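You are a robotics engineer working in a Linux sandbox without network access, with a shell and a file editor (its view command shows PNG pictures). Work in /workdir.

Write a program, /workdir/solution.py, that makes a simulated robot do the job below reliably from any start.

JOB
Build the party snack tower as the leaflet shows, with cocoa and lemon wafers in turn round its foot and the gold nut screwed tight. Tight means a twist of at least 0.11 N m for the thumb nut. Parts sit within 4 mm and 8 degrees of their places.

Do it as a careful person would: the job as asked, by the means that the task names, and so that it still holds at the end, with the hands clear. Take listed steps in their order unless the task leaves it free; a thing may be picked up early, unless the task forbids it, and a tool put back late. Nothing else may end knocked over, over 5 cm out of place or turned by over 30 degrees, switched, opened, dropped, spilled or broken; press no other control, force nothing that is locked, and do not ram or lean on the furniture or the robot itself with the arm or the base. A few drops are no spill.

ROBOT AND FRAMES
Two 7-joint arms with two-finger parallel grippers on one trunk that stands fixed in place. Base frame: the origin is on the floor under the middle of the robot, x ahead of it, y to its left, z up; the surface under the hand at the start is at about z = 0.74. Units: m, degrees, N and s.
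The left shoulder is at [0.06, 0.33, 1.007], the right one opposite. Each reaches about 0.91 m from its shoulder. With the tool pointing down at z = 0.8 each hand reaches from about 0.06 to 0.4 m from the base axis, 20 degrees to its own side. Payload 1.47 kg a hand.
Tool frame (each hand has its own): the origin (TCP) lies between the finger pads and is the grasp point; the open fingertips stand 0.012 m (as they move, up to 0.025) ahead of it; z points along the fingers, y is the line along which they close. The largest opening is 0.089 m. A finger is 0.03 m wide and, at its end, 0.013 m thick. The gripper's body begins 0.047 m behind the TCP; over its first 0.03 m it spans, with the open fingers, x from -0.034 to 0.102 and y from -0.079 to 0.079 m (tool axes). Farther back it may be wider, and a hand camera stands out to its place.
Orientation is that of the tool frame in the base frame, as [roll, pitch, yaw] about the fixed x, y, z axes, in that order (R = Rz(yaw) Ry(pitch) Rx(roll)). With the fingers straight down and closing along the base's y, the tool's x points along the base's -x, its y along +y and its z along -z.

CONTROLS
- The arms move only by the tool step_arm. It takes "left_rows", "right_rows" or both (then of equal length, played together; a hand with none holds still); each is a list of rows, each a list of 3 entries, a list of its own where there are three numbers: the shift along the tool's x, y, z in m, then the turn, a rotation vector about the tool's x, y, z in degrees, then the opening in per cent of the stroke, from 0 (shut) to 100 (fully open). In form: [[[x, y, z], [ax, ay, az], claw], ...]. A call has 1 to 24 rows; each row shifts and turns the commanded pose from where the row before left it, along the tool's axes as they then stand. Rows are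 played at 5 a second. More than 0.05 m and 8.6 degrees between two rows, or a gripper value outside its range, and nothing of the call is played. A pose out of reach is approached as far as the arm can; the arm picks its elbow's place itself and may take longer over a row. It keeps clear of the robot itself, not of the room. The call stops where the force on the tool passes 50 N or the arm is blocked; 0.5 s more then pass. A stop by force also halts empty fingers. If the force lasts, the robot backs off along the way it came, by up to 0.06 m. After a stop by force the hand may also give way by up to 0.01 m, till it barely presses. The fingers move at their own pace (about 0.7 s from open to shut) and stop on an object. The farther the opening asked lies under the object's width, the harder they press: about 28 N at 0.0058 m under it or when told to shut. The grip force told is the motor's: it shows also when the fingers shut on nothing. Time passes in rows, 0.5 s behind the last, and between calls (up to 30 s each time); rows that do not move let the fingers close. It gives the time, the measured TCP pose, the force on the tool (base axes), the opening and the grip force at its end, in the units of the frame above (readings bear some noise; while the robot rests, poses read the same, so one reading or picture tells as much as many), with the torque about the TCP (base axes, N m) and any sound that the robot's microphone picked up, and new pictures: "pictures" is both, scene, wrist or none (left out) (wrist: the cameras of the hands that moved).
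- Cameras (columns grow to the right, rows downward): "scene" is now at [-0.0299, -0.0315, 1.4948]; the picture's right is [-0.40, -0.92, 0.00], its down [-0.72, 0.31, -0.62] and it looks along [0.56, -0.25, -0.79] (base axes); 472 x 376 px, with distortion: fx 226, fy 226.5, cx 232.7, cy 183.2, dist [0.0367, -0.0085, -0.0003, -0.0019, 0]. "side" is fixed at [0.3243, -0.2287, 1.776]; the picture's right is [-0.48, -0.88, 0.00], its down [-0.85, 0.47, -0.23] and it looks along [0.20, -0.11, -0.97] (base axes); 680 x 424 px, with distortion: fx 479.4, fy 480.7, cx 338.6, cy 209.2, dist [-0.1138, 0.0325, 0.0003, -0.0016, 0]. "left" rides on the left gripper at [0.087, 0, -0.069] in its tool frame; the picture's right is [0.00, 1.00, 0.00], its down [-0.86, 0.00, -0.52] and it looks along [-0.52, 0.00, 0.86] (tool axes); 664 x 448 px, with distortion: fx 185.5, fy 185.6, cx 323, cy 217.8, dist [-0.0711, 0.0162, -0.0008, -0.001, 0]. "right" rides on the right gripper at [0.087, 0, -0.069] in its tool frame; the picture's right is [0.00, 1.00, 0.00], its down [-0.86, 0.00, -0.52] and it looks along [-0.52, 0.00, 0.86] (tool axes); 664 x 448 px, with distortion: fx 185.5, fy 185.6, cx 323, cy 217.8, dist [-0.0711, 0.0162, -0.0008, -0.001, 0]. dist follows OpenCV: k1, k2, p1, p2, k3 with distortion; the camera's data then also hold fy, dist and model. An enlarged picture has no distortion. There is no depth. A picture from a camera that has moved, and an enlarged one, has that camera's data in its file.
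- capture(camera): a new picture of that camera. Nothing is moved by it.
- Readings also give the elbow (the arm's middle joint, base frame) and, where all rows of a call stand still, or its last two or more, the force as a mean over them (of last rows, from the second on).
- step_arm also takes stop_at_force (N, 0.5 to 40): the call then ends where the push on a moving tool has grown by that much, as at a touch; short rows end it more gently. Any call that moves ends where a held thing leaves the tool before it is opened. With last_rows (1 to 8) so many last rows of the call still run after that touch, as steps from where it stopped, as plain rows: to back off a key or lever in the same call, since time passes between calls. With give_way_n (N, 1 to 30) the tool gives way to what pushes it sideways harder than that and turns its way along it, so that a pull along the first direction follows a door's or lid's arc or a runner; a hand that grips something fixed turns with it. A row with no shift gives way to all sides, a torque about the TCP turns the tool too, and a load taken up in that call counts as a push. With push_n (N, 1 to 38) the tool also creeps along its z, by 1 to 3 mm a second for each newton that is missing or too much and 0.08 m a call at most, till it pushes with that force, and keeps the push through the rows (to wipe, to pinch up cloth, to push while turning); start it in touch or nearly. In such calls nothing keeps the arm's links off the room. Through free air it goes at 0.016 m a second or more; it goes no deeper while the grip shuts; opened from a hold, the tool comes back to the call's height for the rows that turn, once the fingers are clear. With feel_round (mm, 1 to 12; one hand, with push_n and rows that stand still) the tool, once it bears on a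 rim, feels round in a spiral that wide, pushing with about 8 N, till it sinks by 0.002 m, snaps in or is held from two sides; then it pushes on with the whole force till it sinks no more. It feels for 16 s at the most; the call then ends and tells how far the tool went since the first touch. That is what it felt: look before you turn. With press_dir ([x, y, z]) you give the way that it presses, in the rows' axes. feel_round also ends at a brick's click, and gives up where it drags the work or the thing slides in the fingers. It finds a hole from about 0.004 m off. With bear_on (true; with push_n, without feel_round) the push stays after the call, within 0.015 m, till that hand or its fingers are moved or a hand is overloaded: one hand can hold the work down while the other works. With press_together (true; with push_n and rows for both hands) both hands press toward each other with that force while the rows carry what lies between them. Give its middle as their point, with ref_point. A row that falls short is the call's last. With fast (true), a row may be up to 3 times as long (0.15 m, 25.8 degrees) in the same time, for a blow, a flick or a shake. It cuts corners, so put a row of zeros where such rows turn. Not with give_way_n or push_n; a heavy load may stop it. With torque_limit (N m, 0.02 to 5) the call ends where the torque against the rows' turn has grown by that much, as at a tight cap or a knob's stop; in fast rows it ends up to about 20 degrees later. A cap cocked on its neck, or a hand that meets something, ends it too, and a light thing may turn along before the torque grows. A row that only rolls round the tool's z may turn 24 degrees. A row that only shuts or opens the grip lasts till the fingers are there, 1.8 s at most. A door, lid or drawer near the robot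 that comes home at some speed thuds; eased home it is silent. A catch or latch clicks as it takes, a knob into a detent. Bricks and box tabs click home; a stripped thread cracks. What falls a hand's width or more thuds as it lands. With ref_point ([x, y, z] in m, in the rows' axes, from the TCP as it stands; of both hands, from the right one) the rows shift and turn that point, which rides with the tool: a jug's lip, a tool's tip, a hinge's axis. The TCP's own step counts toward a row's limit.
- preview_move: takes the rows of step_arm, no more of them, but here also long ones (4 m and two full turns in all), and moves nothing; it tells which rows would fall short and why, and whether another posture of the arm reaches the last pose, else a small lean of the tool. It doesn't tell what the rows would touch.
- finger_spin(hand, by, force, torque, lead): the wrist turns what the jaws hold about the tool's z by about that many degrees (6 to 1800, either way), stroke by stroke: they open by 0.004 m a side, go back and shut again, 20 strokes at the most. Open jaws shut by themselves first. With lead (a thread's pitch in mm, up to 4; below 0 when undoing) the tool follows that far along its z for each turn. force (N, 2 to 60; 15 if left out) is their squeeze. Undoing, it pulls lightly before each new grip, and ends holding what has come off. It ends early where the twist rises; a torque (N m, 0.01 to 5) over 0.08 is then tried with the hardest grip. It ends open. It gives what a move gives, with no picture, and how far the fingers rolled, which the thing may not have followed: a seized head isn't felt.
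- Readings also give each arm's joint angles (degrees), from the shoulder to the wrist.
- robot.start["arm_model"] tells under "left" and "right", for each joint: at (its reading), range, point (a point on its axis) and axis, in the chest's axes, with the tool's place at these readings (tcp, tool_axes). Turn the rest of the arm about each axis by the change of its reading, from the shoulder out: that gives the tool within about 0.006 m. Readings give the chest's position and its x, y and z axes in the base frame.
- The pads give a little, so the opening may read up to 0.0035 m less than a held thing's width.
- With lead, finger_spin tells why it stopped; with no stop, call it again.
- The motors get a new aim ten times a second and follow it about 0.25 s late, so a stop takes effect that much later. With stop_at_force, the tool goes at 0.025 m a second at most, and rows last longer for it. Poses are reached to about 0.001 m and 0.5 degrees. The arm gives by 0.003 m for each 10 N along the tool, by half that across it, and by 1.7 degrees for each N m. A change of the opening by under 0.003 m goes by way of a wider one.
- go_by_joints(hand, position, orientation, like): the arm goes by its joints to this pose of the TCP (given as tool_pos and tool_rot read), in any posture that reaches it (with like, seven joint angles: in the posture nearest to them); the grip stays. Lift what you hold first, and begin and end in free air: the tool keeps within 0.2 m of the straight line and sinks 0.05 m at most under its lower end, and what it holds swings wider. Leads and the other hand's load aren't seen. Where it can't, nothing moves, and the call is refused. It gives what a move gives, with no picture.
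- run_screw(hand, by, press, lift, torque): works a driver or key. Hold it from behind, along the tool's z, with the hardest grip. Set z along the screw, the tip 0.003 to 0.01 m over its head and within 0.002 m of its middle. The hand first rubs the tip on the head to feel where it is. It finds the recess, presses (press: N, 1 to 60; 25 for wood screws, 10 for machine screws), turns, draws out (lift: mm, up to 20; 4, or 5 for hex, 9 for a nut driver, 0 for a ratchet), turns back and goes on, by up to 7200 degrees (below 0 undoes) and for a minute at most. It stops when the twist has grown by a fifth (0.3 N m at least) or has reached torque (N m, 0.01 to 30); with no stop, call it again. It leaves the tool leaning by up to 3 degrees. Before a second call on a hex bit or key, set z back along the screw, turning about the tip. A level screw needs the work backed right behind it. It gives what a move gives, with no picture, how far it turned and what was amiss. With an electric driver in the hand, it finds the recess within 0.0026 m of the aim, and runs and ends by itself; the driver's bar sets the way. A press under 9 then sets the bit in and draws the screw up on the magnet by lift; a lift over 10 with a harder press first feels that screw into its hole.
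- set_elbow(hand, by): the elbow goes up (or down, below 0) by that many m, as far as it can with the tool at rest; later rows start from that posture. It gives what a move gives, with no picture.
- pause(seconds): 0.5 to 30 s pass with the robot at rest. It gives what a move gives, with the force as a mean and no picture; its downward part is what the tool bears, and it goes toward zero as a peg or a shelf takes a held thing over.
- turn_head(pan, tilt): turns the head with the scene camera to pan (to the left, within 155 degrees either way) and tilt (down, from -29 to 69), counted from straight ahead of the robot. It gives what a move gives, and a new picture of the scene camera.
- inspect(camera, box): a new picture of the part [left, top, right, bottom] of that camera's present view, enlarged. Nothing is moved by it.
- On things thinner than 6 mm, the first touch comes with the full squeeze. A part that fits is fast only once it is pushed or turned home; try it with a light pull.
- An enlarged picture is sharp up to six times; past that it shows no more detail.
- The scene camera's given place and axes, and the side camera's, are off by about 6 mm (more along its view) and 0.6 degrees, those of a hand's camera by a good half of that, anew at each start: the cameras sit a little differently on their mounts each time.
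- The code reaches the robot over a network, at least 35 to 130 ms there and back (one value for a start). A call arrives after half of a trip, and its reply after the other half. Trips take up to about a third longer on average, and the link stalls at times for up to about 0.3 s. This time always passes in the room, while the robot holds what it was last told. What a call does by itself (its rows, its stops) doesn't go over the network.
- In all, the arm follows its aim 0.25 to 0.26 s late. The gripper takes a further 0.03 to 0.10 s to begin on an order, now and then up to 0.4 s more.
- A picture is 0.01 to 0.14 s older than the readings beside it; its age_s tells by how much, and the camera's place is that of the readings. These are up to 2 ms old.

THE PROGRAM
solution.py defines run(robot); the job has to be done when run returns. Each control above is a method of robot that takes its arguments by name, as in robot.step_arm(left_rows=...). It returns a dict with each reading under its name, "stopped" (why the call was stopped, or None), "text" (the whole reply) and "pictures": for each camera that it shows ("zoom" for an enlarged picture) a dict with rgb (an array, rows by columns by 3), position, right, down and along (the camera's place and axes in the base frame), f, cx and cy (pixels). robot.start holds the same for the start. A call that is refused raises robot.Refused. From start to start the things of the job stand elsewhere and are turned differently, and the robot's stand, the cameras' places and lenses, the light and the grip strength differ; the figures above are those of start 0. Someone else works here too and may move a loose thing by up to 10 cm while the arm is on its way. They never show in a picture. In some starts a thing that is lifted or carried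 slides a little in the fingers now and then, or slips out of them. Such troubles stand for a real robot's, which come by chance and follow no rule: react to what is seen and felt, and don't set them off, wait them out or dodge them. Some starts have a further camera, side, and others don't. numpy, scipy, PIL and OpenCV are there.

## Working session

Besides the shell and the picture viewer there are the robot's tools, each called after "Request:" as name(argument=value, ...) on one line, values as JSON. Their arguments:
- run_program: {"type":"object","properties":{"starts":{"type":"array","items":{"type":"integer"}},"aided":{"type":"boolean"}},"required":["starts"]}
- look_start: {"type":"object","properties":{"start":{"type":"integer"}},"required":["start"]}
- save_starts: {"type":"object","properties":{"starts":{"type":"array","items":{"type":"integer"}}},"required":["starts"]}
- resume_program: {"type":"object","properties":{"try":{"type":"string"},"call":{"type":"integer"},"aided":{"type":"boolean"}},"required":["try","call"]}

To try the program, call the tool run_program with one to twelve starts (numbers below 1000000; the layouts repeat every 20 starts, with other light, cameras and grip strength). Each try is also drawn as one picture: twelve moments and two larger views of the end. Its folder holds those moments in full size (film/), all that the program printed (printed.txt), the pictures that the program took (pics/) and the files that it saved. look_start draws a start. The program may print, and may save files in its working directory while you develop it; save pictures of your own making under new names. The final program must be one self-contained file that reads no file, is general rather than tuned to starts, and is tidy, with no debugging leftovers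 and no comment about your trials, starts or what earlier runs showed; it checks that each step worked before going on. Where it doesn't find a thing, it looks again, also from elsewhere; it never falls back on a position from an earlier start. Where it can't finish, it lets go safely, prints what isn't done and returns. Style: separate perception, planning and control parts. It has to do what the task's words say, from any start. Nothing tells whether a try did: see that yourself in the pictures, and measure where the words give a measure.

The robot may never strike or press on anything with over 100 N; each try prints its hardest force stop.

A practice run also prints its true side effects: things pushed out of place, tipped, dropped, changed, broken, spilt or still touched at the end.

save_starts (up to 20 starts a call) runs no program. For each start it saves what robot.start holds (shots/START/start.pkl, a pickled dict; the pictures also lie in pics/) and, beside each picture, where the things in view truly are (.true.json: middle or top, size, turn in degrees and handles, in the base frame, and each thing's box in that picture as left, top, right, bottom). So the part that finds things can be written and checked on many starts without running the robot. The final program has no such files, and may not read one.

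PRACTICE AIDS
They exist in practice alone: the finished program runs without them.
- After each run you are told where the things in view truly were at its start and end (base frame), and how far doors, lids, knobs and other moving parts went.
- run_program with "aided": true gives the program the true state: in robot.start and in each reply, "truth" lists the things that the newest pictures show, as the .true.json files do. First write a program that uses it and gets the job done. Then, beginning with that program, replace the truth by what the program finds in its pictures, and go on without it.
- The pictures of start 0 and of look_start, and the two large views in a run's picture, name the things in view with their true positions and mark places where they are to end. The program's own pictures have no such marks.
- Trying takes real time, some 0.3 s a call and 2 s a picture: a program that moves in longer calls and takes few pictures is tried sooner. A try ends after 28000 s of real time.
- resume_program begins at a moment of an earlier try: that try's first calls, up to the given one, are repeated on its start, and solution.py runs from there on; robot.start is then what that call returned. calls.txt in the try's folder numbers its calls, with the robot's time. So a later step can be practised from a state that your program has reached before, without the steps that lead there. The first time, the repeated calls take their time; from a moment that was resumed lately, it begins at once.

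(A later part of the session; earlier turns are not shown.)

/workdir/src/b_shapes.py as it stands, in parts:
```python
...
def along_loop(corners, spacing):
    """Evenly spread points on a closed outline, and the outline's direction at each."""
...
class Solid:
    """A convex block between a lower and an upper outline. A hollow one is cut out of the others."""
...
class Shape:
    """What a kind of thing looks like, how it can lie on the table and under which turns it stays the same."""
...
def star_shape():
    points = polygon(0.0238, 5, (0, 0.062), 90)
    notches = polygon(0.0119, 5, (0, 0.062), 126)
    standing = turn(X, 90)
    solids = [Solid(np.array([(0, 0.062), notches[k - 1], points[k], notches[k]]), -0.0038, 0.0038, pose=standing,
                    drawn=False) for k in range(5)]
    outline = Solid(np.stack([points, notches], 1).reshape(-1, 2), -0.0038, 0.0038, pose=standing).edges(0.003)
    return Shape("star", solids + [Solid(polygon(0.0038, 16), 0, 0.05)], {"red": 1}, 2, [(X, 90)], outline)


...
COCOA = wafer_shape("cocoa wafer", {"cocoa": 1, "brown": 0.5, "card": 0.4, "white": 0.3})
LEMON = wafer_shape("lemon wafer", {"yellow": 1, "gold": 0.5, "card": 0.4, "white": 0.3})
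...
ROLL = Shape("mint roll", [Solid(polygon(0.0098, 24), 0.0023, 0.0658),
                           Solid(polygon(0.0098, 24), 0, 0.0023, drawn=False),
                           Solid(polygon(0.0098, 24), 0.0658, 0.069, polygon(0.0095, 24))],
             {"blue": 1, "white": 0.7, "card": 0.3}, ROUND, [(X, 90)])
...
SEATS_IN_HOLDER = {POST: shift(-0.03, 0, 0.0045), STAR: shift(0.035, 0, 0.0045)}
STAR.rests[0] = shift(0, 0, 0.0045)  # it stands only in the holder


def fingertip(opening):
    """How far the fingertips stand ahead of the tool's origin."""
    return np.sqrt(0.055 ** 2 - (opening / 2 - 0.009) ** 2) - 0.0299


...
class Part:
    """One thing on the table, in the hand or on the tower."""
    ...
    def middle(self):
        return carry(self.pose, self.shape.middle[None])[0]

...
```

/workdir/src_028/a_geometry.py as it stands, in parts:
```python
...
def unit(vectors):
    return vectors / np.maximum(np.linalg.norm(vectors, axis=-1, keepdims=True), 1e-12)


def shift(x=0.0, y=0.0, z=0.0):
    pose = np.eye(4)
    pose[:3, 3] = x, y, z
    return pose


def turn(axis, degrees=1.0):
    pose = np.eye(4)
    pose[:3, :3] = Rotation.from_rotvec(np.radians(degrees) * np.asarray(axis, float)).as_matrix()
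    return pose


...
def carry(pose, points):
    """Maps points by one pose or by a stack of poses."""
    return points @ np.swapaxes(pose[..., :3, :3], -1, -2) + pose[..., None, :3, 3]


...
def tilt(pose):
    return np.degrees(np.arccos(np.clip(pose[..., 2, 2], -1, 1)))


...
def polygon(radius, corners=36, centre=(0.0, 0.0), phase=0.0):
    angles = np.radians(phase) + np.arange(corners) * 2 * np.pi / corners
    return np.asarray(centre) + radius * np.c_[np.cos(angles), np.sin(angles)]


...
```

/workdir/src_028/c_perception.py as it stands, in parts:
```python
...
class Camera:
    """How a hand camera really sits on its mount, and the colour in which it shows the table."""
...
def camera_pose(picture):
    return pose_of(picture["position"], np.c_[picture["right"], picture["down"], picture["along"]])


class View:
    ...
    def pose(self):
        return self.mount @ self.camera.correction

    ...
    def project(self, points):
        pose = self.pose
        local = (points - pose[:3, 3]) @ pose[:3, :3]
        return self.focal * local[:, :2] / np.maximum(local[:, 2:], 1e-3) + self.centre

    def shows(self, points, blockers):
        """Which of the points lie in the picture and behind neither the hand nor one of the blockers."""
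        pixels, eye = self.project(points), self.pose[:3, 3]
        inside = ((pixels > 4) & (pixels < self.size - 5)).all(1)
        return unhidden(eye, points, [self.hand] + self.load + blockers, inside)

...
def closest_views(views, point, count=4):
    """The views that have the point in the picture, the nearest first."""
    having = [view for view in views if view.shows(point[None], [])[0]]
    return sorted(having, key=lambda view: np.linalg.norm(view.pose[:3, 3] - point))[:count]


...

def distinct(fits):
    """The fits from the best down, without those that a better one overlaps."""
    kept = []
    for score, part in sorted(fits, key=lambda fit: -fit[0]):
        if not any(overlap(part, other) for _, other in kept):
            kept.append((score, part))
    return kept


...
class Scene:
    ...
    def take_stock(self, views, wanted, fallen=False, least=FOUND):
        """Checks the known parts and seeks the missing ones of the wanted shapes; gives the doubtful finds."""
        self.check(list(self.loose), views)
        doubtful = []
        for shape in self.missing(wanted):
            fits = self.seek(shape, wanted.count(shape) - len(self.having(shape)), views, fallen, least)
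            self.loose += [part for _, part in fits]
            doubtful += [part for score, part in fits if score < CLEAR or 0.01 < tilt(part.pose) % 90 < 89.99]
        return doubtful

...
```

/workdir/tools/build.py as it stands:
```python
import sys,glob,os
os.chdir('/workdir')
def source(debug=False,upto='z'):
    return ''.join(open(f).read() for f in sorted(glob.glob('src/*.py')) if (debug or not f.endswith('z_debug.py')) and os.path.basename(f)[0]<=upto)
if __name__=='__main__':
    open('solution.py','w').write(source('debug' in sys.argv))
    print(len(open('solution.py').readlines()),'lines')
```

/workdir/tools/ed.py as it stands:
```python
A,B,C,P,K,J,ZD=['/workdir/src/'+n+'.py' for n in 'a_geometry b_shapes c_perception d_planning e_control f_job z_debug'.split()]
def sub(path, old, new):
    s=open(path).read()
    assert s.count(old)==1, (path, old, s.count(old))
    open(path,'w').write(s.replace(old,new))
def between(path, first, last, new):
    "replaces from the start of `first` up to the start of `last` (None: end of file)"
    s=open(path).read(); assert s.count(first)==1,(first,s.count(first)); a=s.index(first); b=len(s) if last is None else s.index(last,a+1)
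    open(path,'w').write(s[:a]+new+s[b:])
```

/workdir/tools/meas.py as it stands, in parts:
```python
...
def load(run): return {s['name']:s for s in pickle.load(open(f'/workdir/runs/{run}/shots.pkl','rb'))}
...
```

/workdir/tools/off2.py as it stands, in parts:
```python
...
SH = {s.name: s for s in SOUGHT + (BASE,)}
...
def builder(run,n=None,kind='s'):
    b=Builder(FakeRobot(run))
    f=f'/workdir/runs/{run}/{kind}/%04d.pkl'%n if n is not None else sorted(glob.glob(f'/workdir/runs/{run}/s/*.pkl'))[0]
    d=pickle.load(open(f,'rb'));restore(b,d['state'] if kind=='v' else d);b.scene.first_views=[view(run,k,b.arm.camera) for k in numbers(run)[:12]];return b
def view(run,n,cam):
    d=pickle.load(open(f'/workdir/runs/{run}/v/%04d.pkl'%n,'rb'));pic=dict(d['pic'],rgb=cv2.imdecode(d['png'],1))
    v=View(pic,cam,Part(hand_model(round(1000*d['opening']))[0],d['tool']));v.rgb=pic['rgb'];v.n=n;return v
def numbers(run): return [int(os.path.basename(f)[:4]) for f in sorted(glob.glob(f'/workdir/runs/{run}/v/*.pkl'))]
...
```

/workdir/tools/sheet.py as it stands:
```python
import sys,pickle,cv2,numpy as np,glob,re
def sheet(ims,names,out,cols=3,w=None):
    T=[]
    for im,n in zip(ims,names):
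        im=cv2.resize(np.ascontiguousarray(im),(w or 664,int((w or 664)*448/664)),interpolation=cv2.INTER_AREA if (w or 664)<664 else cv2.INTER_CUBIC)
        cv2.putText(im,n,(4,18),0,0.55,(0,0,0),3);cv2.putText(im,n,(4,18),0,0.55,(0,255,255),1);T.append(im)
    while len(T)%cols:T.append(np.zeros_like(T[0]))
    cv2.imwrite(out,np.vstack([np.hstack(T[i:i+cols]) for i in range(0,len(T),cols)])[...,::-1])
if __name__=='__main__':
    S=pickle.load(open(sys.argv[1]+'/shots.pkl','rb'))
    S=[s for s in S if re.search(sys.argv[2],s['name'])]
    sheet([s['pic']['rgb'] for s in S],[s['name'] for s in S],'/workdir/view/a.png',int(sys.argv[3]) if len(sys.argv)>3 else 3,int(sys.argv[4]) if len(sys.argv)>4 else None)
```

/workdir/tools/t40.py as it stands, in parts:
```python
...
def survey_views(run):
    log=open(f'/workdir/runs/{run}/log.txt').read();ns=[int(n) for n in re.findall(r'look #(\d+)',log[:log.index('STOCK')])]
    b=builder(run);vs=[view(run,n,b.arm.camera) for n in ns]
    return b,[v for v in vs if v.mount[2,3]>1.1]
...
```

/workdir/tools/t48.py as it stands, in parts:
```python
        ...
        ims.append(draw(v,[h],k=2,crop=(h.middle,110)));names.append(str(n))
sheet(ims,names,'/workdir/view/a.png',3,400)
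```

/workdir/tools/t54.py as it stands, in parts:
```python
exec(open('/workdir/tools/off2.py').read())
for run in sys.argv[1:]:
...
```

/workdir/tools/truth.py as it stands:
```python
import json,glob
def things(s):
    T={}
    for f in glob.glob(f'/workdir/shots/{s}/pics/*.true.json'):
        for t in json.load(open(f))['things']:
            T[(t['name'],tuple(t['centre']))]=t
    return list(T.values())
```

View /workdir/runs/029_start48/film.png

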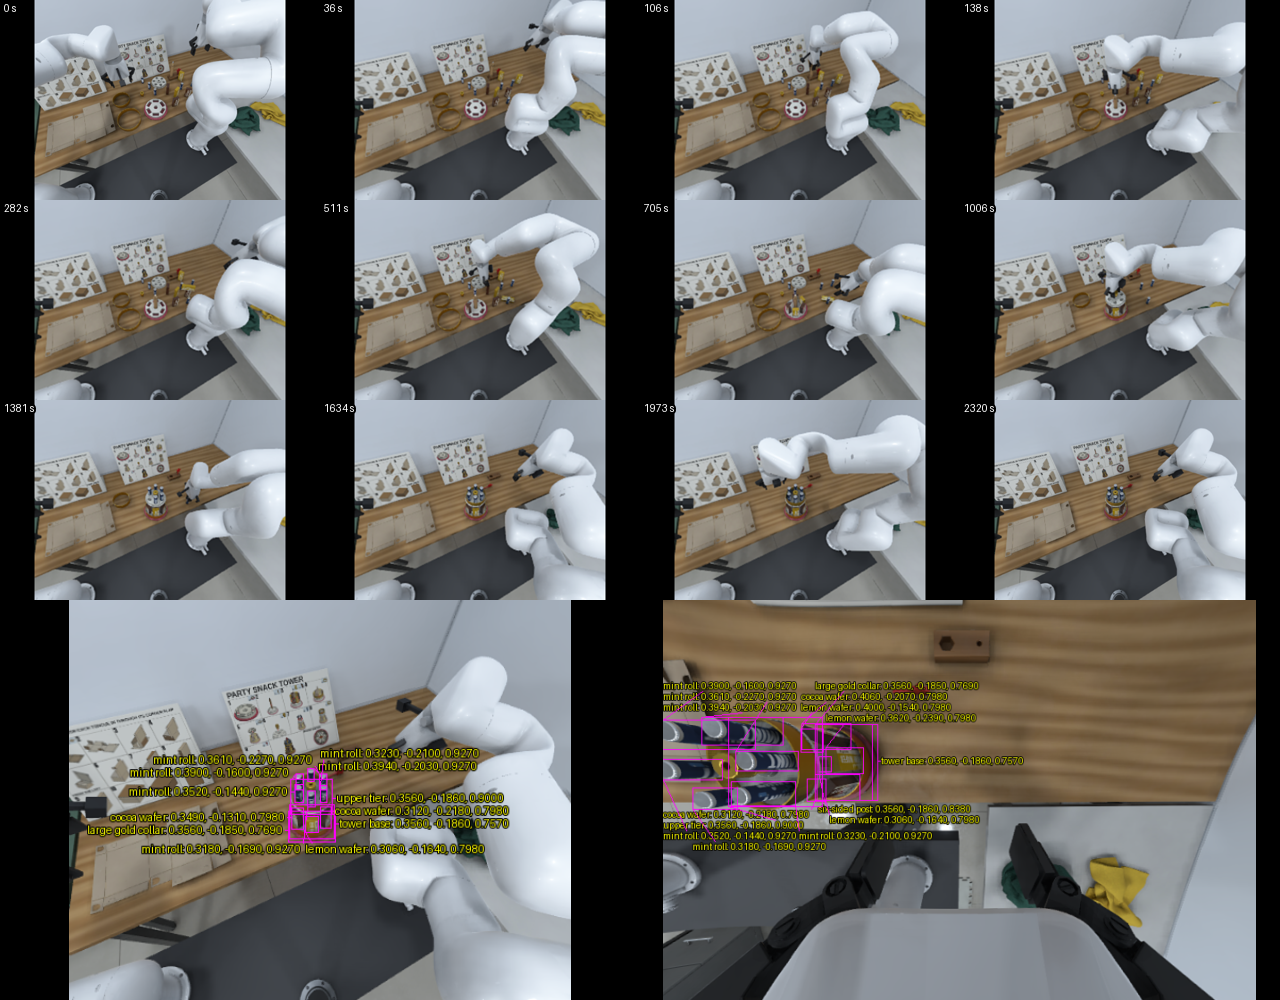

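```bash
cd /workdir; export OMP_NUM_THREADS=1; sed -n '1013,1075p' runs/029_start48/log.txt | grep -v '^  #' | cut -c1-150; cat > tools/crop.py <<'EOF'
exec(open('/workdir/tools/off2.py').read())
# crop.py RUN x y z size N N N ...
run=sys.argv[1]; c=np.array(list(map(float,sys.argv[2:5]))); r=float(sys.argv[5]); ims=[]
b=builder(run)
ns=list(map(int,sys.argv[6:]))
for n in ns:
    b=builder(run,n,'v'); v=view(run,n,b.arm.camera)
    u=v.project(c[None])[0]; s=r*v.focal/np.linalg.norm(v.pose[:3,3]-c); k=200/s
    im=cv2.warpAffine(v.rgb,np.array([[k,0,200-k*u[0]],[0,k,200-k*u[1]]]),(400,400),flags=cv2.INTER_CUBIC)
    cv2.putText(im,str(n),(5,20),0,0.6,(0,255,0),2); ims.append(im)
while len(ims)%4: ims.append(ims[0]*0)
cv2.imwrite('/workdir/view/a.png',np.vstack([np.hstack(ims[i:i+4]) for i in range(0,len(ims),4)])[...,::-1])
EOF
python3 tools/crop.py 029_start48 0.51 -0.35 0.76 0.08 $(grep -o 'look #[0-9]*' runs/029_start48/log.txt | cut -d'#' -f2 | awk '$1>665' | head -8)
```

```text
MISHAP #665 the star has slipped out of the fingers
STATE 665 t1550
  look #669 f259
  look #672 f256
   tower 55 (356.2 -185.6 738.6 y6.3 t0.0) moved [0.1 1.3 -0.4] lean [0.5 0.0 -0.5]
   check hol:61(0.2)
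   fits star 0 0 0 0 0 0 0 0 0 (598.5 -425.4 744.0 y105.2 t0.0)
   fits star 35 27 20 11 (510.5 -348.8 743.5 y73.9 t0.0)
   fits star 35 34 30 29 27 26 23 22 20 (503.2 -391.8 763.6 y86.9 t8.3)
FOUND star (510.7 -352.6 763.8 y88.5 t6.9)40 2
STOCK missing [] 60s
  look #675 f325
  look #678 f417
  look #681 f325
   check hol:63(0.2)
   fits star 0 0 0 0 0 0 0 0 0 (584.9 -426.5 744.0 y-133.8 t0.0)
   fits star 26 12 10 6 (507.4 -319.0 742.8 y-0.1 t90.0)
   fits star 28 23 19 19 16 15 14 14 13 (507.7 -319.2 742.6 y-3.2 t73.7)
FOUND star 5
STOCK missing ['star'] 66s
  look #684 f257
  look #687 f258
   tower 51 (355.9 -185.1 738.8 y6.5 t0.0) moved [-0.2 0.5 -0.2] lean [0.3 -0.0 0.1]
   check hol:58(0.4)
   fits star 0 0 0 0 0 0 0 0 0 (593.2 -423.5 744.0 y131.0 t0.0)
   fits star 29 14 14 9 3 (508.2 -319.1 742.8 y0.4 t90.0)
   fits star 30 25 22 20 19 18 17 16 16 (508.3 -319.1 741.3 y-5.3 t73.3)
FOUND star 4
STOCK missing ['star'] 68s
  look #690 f257
  look #693 f258
  look #696 f258
  look #699 f258
   tower 51 (355.9 -185.2 738.6 y6.3 t0.0) moved [-0.0 -0.1 -0.4] lean [0.2 0.0 0.2]
   check hol:60(0.1)
   fits star 0 0 0 0 0 0 0 0 0 (580.4 -425.9 744.0 y95.1 t0.0)
   fits star 29 8 1 (508.2 -319.1 742.8 y0.4 t90.0)
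   fits star 30 25 18 17 16 16 16 14 14 (508.3 -319.1 741.3 y-5.3 t73.3)
FOUND star 8
STOCK missing ['star'] 68s
```

View /workdir/view/a.png

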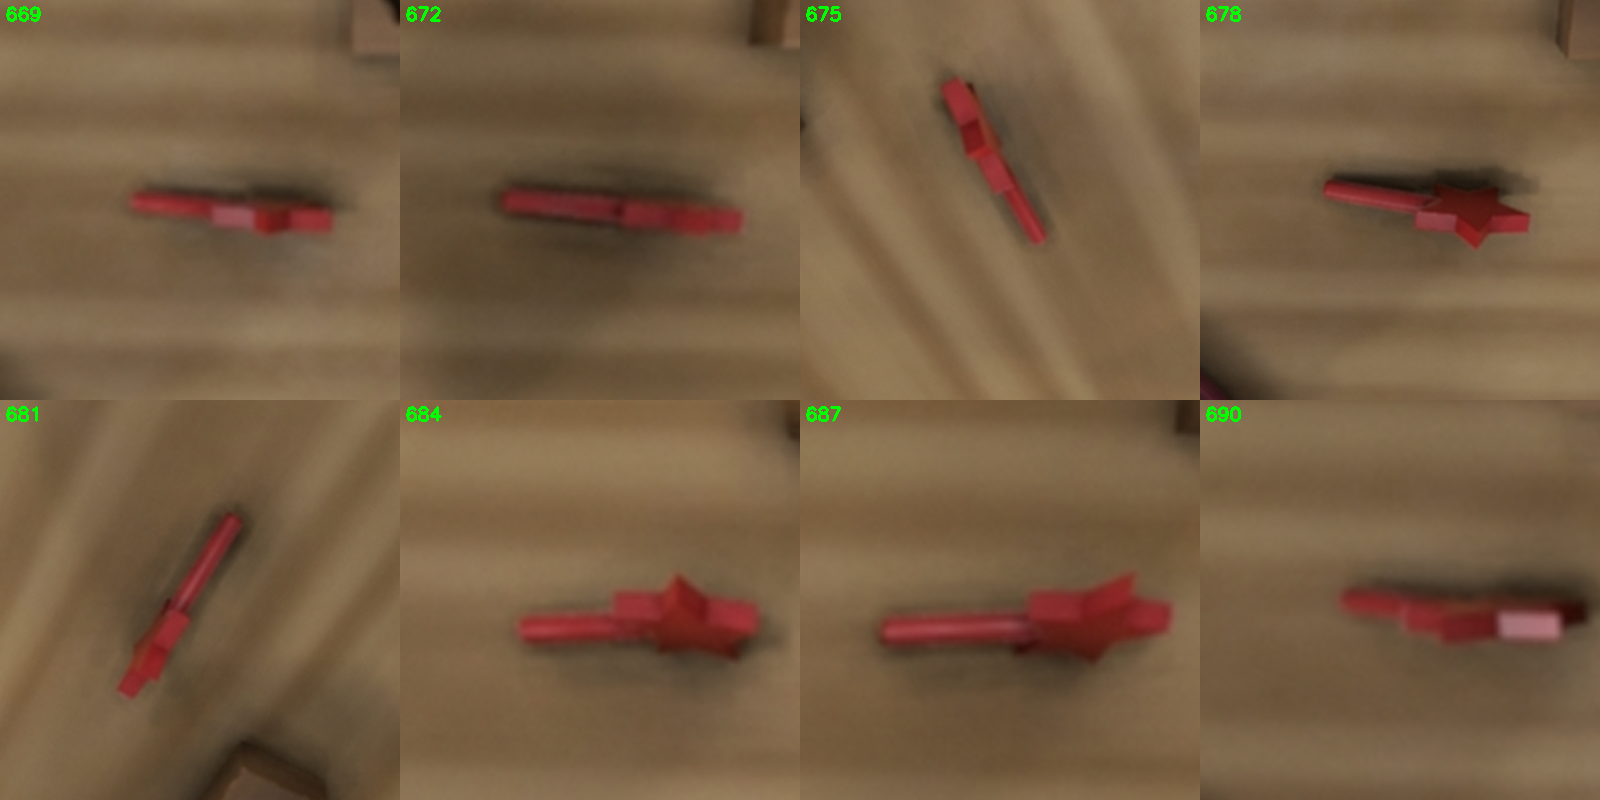

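```bash
cd /workdir; export OMP_NUM_THREADS=1; cat > tools/t55.py <<'EOF'
exec(open('/workdir/tools/off2.py').read())
# unwrap prints of standing parts from close views
def surface(shape,step=0.0005):
    zs=np.arange(shape.height-step/2,0,-step)
    pts,dirs=along_loop(shape.solids[0].lower[:,:2],step) if shape is not ROLL else (polygon(0.0098,124),polygon(1,124,phase=90))
    P=np.concatenate([np.broadcast_to(pts,(len(zs),)+pts.shape),np.broadcast_to(zs[:,None,None],(len(zs),len(pts),1))],2)
    N=np.c_[dirs[:,1],-dirs[:,0],np.zeros(len(dirs))]
    return P,np.broadcast_to(N,P.shape)
res={s:[] for s in (COCOA,LEMON,ROLL)}
for run in ['028_start39','028_start42','028_start45']:
    for n in numbers(run)[14:]:
        d=pickle.load(open(f'/workdir/runs/{run}/v/%04d.pkl'%n,'rb'))['state']
        if d['load']: continue
        cam=Camera(); cam.correction,cam.wood=d['corr'],d['wood']; v=None
        parts=[Part(SH[a],p) for a,p in d['loose']]
        for p in parts:
            if p.shape not in res or tilt(p.pose)>1: continue
            v=v or view(run,n,cam)
            eye=v.pose[:3,3]
            if np.linalg.norm(eye-p.middle)>0.26: continue
            P,N=surface(p.shape); W=carry(p.pose,P.reshape(-1,3)); Nw=N.reshape(-1,3)@p.pose[:3,:3].T
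            c=(unit(eye-W)*Nw).sum(1); ok=(c>0.25)&v.shows(W,[o for o in parts if o is not p])
            u=v.project(W).astype(np.float32).reshape(*P.shape[:2],2)
            im=cv2.remap(v.rgb,u,None,cv2.INTER_CUBIC)*ok.reshape(P.shape[:2])[...,None]
            q=(ok*c*v.focal/np.linalg.norm(eye-W,axis=1)).mean()
            res[p.shape].append((q,im))
rows=[]
for s,l in res.items():
    l.sort(key=lambda x:-x[0]); k=6 if s is not ROLL else 11
    for j in (0,k):
        r=np.hstack([x[1] for x in l[j:j+k]]); rows.append(np.pad(r,((0,4),(0,1420-r.shape[1]),(0,0))))
cv2.imwrite('/workdir/view/a.png',cv2.resize(np.vstack(rows)[...,::-1].astype(np.uint8),None,fx=1.3,fy=1.3))
EOF
python3 tools/t55.py
```

```text
(no output)
```

View /workdir/view/a.png

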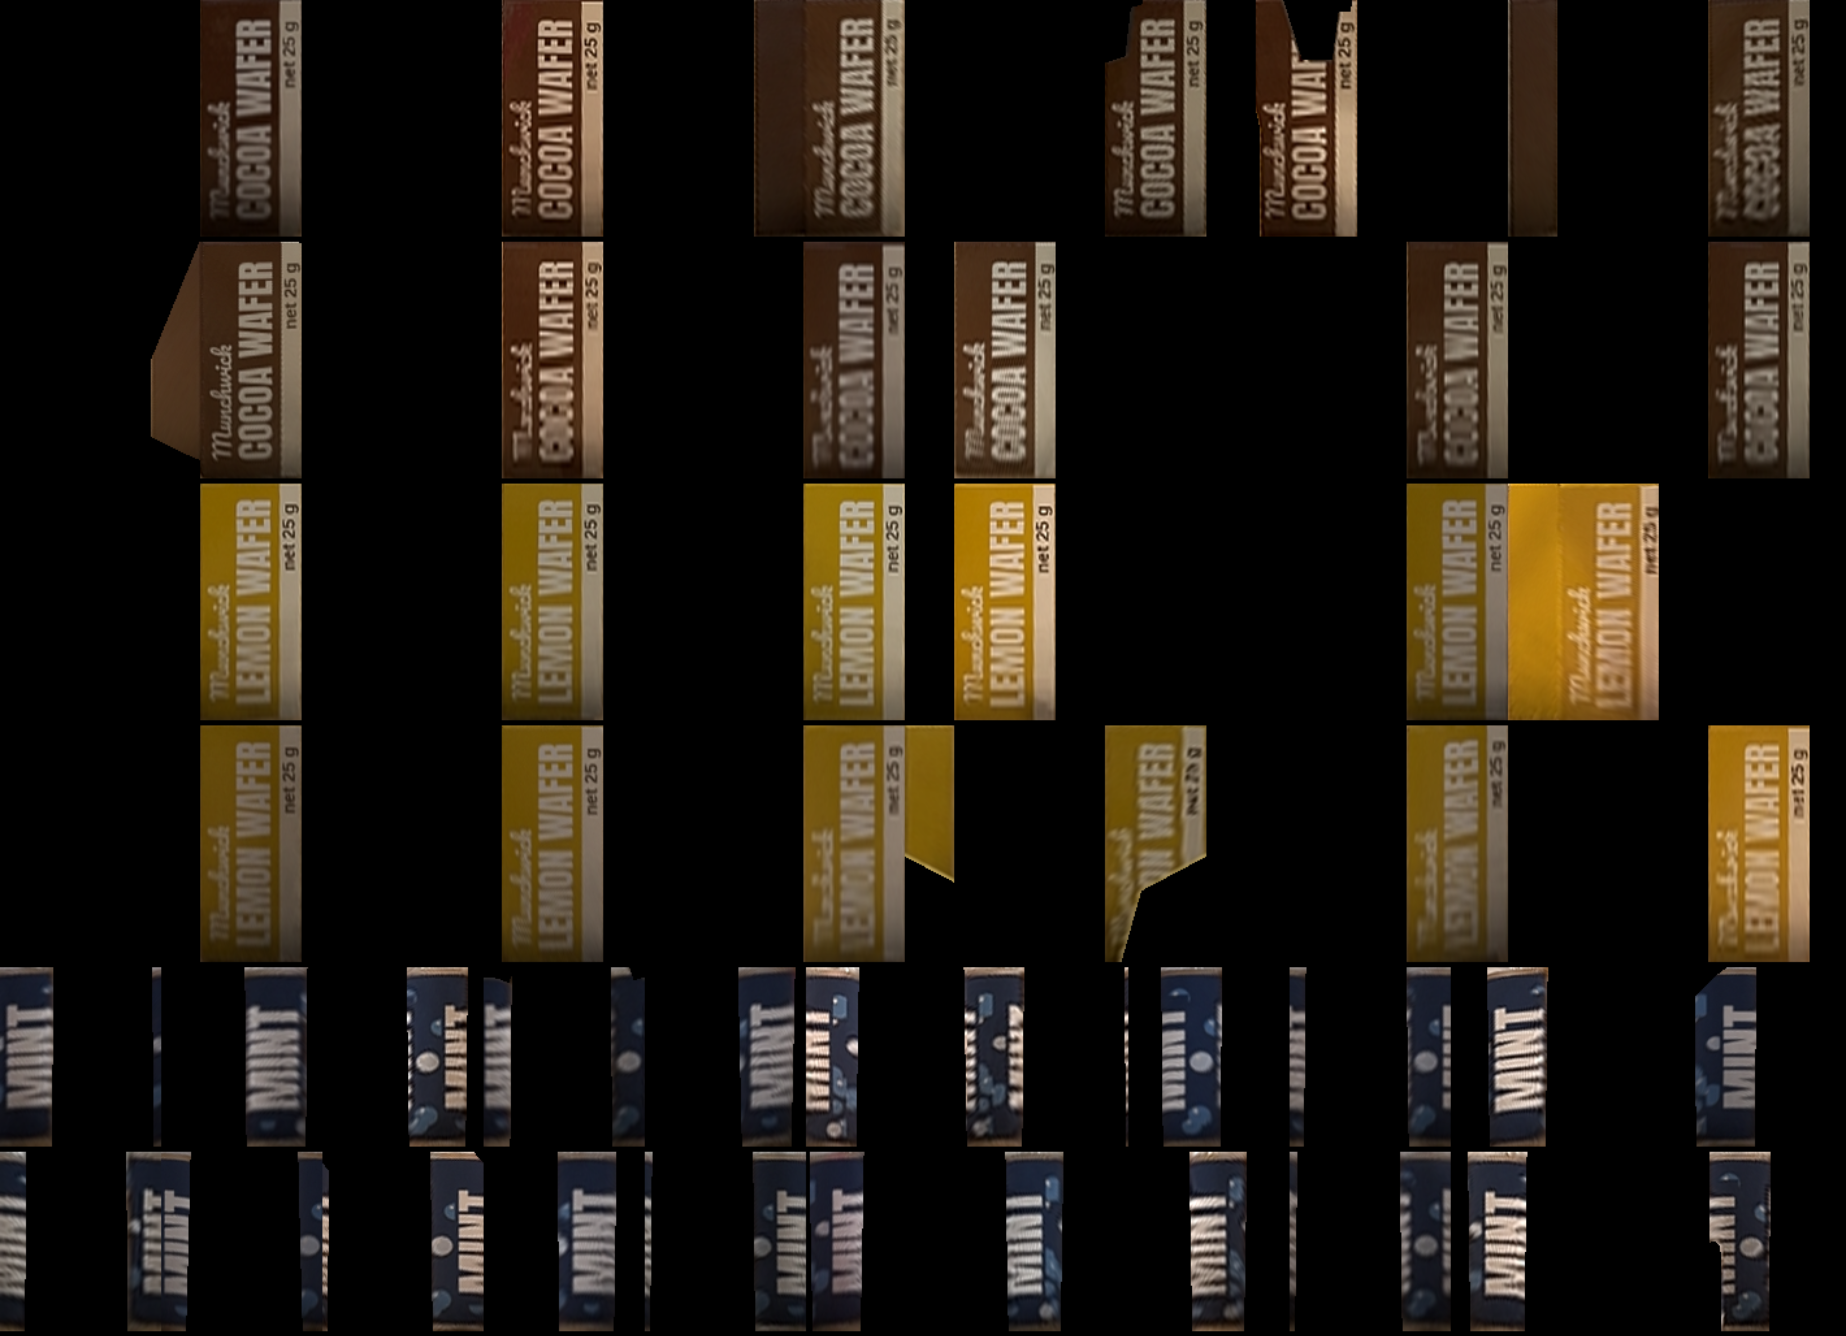

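```bash
cd /workdir/tools; export OMP_NUM_THREADS=1; cat > /tmp/e.py <<'EOF'
from ed import *
sub(B,"""    return Shape("star", solids + [Solid(polygon(0.0038, 16), 0, 0.05)], {"red": 1}, 2, [(X, 90)], outline)""",
"""    solids.append(Solid(polygon(0.0038, 16), 0, 0.05))
    return Shape("star", solids, {"red": 1}, 2, [(X, 90), (Y, 74.8), (Y, 144)], outline)""")
sub(B,"""STAR.rests[0] = shift(0, 0, 0.0045)  # it stands only in the holder
""","""STAR.rests[0] = shift(0, 0, 0.0045)  # it stands only in the holder
# Points at which the print on a wrapper is pale, and darker when the part is turned end for end.
WAFER_BAND = np.array([(-side * x, side * 0.00945, z) for side in (1, -1) for x in (0.014, 0.016)
                       for z in np.linspace(0.005, 0.055, 20)])
PALE_PRINT = {COCOA: WAFER_BAND, LEMON: WAFER_BAND,
              ROLL: np.array([(*point, z) for point in polygon(0.00963, 24) for z in np.linspace(0.016, 0.025, 7)])}
""")
sub(C,"""def distinct(fits):""","""def read_print(part, views, others):
    \"\"\"Turns the pose of a toppled snack end for end if the print on its wrapper runs the other way.\"\"\"
    def paleness(pose):
        points, shades = carry(pose, PALE_PRINT[part.shape]), [[100]]
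        for view in closest_views(views, part.middle):
            columns, rows = view.project(points[view.shows(points, [part] + others)]).round().astype(int).T
            shades.append(view.image[rows, columns].min(1))
        return np.concatenate(shades).mean()
    if part.shape in PALE_PRINT and 40 < tilt(part.pose) < 140:
        part.pose = max((part.pose, part.pose @ shift(0, 0, part.shape.height) @ turn(X, 180)), key=paleness)


def distinct(fits):""")
sub(C,"""            self.loose += [part for _, part in fits]
""","""            for _, part in fits:
                read_print(part, views, self.parts())
                self.loose.append(part)
""")
EOF
PYTHONPATH=. python3 /tmp/e.py; cd ..; cat > tools/t56.py <<'EOF'
exec(open('/workdir/tools/off2.py').read())
import re
ims=[]
for run in sorted(os.path.basename(d) for d in glob.glob('/workdir/runs/02[2-9]_*')):
    if not os.path.exists(f'/workdir/runs/{run}/log.txt'): continue
    looks=[]; states=sorted(int(os.path.basename(f)[:4]) for f in glob.glob(f'/workdir/runs/{run}/s/*.pkl')); seen=[]
    for line in open(f'/workdir/runs/{run}/log.txt'):
        if line.startswith('  look #'): looks.append(int(line.split('#')[1].split()[0]))
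        if line.startswith('FOUND') and ('wafer' in line or 'roll' in line) and 't90' in line:
            k=int(line.split()[-1]); ns=looks[-k:]
            nxt=[s for s in states if s>=ns[-1]]
            if not nxt: continue
            d=pickle.load(open(f'/workdir/runs/{run}/s/%04d.pkl'%nxt[0],'rb'))
            cam=Camera(); cam.correction,cam.wood=d['corr'],d['wood']
            parts=[Part(SH[a],p) for a,p in d['loose']]
            for p in parts:
                if p.shape in PALE_PRINT and 80<tilt(p.pose)<100 and not any(np.linalg.norm(p.middle-m)<0.004 for m in seen):
                    seen.append(p.middle); vs=[view(run,n,cam) for n in ns]; others=[o for o in parts if o is not p]
                    read_print(p,vs,others)
                    sc=[]
                    for pose in (p.pose,p.pose@shift(0,0,p.shape.height)@turn(X,180)):
                        pts=carry(pose,PALE_PRINT[p.shape]); sh=[[100]]
                        for v in closest_views(vs,p.middle):
                            c,r=v.project(pts[v.shows(pts,[p]+others)]).round().astype(int).T; sh.append(v.image[r,c].min(1))
                        sc.append(np.concatenate(sh))
                    # best later view for checking by eye
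                    best=None
                    for n in [n for n in numbers(run) if n>=ns[0]]:
                        dd=pickle.load(open(f'/workdir/runs/{run}/v/%04d.pkl'%n,'rb'))
                        if n>ns[-1] and not any(a==p.shape.name and np.linalg.norm(Part(p.shape,q).middle-p.middle)<0.004 for a,q in dd['state']['loose']): break
                        e=camera_pose(dd['pic'])[:3,3]; q=dd['pic']['f']/np.linalg.norm(e-p.middle)
                        if best is None or q>best[0]:
                            v=view(run,n,cam)
                            if v.shows(p.middle[None],others)[0]: best=(q,v)
                    if best is None: continue
                    v=best[1]; a,c=v.project(carry(p.pose,np.array([[0,0,0],[0,0,p.shape.height]]))); m=(a+c)/2; dvec=(c-a); L=np.linalg.norm(dvec); ex=dvec/L; k=170/L
                    M=k*np.array([[ex[0],ex[1]],[-ex[1],ex[0]]]); im=cv2.warpAffine(v.rgb,np.c_[M,[115,75]-M@m],(230,150),flags=cv2.INTER_CUBIC)
                    cv2.putText(im,'%s %d/%d n%d'%(run[1:3]+'_'+run[9:],sc[0].mean(),sc[1].mean(),len(sc[0])),(3,14),0,0.45,(0,255,0),1); ims.append(im)
while len(ims)%7: ims.append(ims[0]*0)
cv2.imwrite('/workdir/view/a.png',np.vstack([np.hstack(ims[i:i+7]) for i in range(0,len(ims),7)])[...,::-1]); print(len(ims))
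EOF
python3 tools/t56.py
```

```text
Traceback (most recent call last):
  File "/workdir/tools/t56.py", line 10, in <module>
    k=int(line.split()[-1]); ns=looks[-k:]
ValueError: invalid literal for int() with base 10: 't90.0)79'
```

View /workdir/view/a.png

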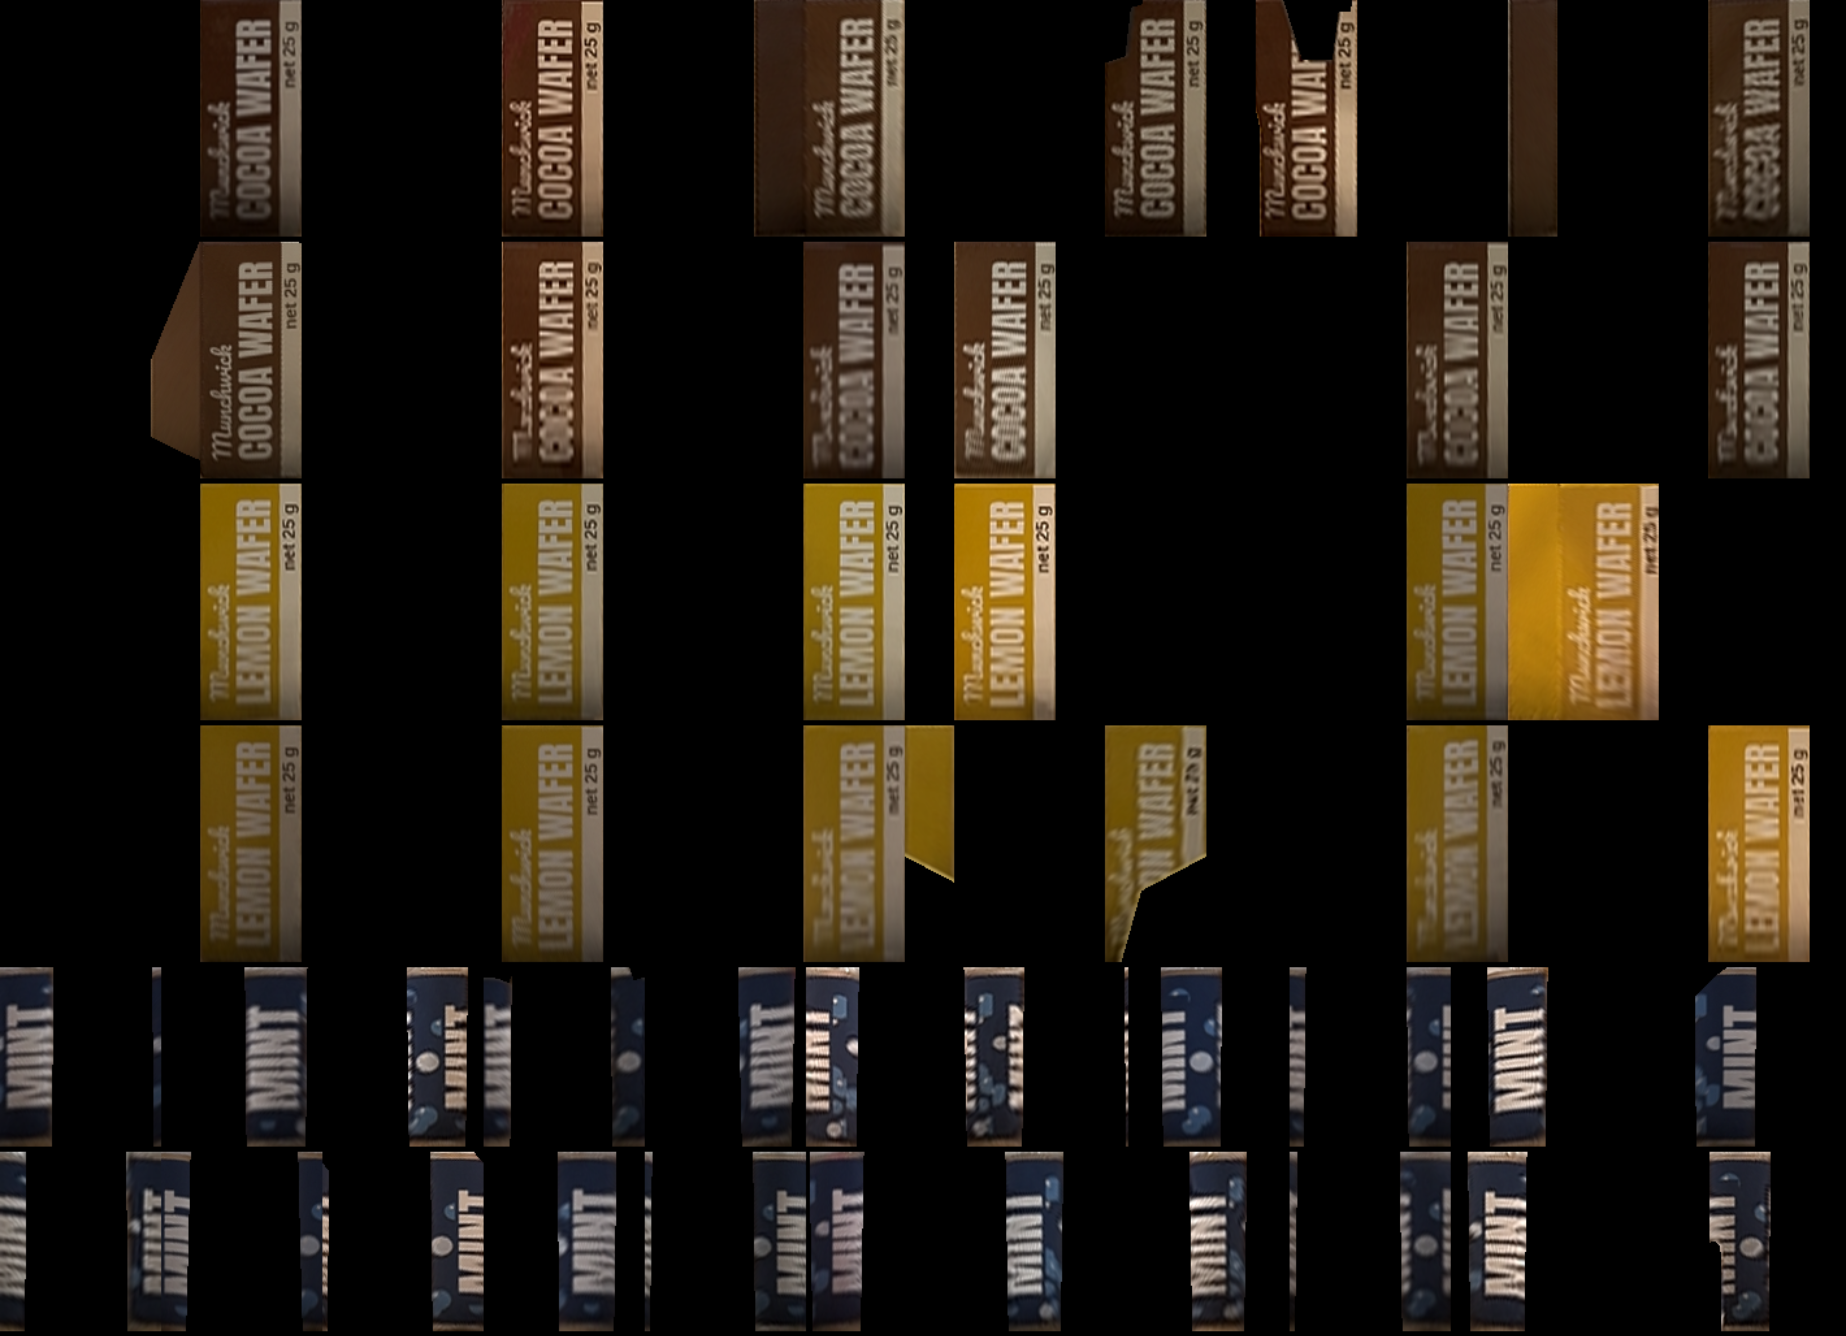

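```bash
cd /workdir; ls; ls src tools | head -120; wc -l src/*.py; cat dev/cfg.json; cat tools/t56.py
```

```text
dev
pics
runs
shots
solution.py
src
src_028
start0
tools
view
src:
a_geometry.py
b_shapes.py
c_perception.py
d_planning.py
e_control.py
f_job.py
z_debug.py

tools:
build.py
cl.sh
colstat.py
crop.py
ed.py
ends.py
lg.sh
meas.py
meas2.py
meas3.py
montage.py
off.py
off2.py
sheet.py
sm.sh
t1.py
t10.py
t11.py
t12.py
t13.py
t14.py
t15.py
t16.py
t17.py
t18.py
t19.py
t2.py
t20.py
t21.py
t22.py
t3.py
t30.py
t31.py
t32.py
t33.py
t34.py
t4.py
t40.py
t41.py
t42.py
t43.py
t44.py
t45.py
t46.py
t47.py
t48.py
t5.py
t50.py
t51.py
t52.py
t53.py
t54.py
t55.py
t56.py
t6.py
t7.py
t8.py
t9.py
t_card.py
t_col.py
t_det.py
t_lab.py
t_leaf.py
truth.py
   108 src/a_geometry.py
   268 src/b_shapes.py
   619 src/c_perception.py
   335 src/d_planning.py
   140 src/e_control.py
   429 src/f_job.py
   160 src/z_debug.py
  2059 total
{"pool": ["post","cocoa wafer","lemon wafer","upper tier","nut","mint roll","small collar","star"], "count": 3}
exec(open('/workdir/tools/off2.py').read())
import re
ims=[]
for run in sorted(os.path.basename(d) for d in glob.glob('/workdir/runs/02[2-9]_*')):
    if not os.path.exists(f'/workdir/runs/{run}/log.txt'): continue
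    looks=[]; states=sorted(int(os.path.basename(f)[:4]) for f in glob.glob(f'/workdir/runs/{run}/s/*.pkl')); seen=[]
    for line in open(f'/workdir/runs/{run}/log.txt'):
        if line.startswith('  look #'): looks.append(int(line.split('#')[1].split()[0]))
        if line.startswith('FOUND') and ('wafer' in line or 'roll' in line) and 't90' in line:
            k=int(line.split()[-1]); ns=looks[-k:]
            nxt=[s for s in states if s>=ns[-1]]
            if not nxt: continue
            d=pickle.load(open(f'/workdir/runs/{run}/s/%04d.pkl'%nxt[0],'rb'))
            cam=Camera(); cam.correction,cam.wood=d['corr'],d['wood']
            parts=[Part(SH[a],p) for a,p in d['loose']]
            for p in parts:
                if p.shape in PALE_PRINT and 80<tilt(p.pose)<100 and not any(np.linalg.norm(p.middle-m)<0.004 for m in seen):
                    seen.append(p.middle); vs=[view(run,n,cam) for n in ns]; others=[o for o in parts if o is not p]
                    read_print(p,vs,others)
                    sc=[]
                    for pose in (p.pose,p.pose@shift(0,0,p.shape.height)@turn(X,180)):
                        pts=carry(pose,PALE_PRINT[p.shape]); sh=[[100]]
                        for v in closest_views(vs,p.middle):
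                            c,r=v.project(pts[v.shows(pts,[p]+others)]).round().astype(int).T; sh.append(v.image[r,c].min(1))
                        sc.append(np.concatenate(sh))
                    # best later view for checking by eye
                    best=None
                    for n in [n for n in numbers(run) if n>=ns[0]]:
                        dd=pickle.load(open(f'/workdir/runs/{run}/v/%04d.pkl'%n,'rb'))
                        if n>ns[-1] and not any(a==p.shape.name and np.linalg.norm(Part(p.shape,q).middle-p.middle)<0.004 for a,q in dd['state']['loose']): break
                        e=camera_pose(dd['pic'])[:3,3]; q=dd['pic']['f']/np.linalg.norm(e-p.middle)
                        if best is None or q>best[0]:
                            v=view(run,n,cam)
                            if v.shows(p.middle[None],others)[0]: best=(q,v)
                    if best is None: continue
                    v=best[1]; a,c=v.project(carry(p.pose,np.array([[0,0,0],[0,0,p.shape.height]]))); m=(a+c)/2; dvec=(c-a); L=np.linalg.norm(dvec); ex=dvec/L; k=170/L
                    M=k*np.array([[ex[0],ex[1]],[-ex[1],ex[0]]]); im=cv2.warpAffine(v.rgb,np.c_[M,[115,75]-M@m],(230,150),flags=cv2.INTER_CUBIC)
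                    cv2.putText(im,'%s %d/%d n%d'%(run[1:3]+'_'+run[9:],sc[0].mean(),sc[1].mean(),len(sc[0])),(3,14),0,0.45,(0,255,0),1); ims.append(im)
while len(ims)%7: ims.append(ims[0]*0)
cv2.imwrite('/workdir/view/a.png',np.vstack([np.hstack(ims[i:i+7]) for i in range(0,len(ims),7)])[...,::-1]); print(len(ims))
```

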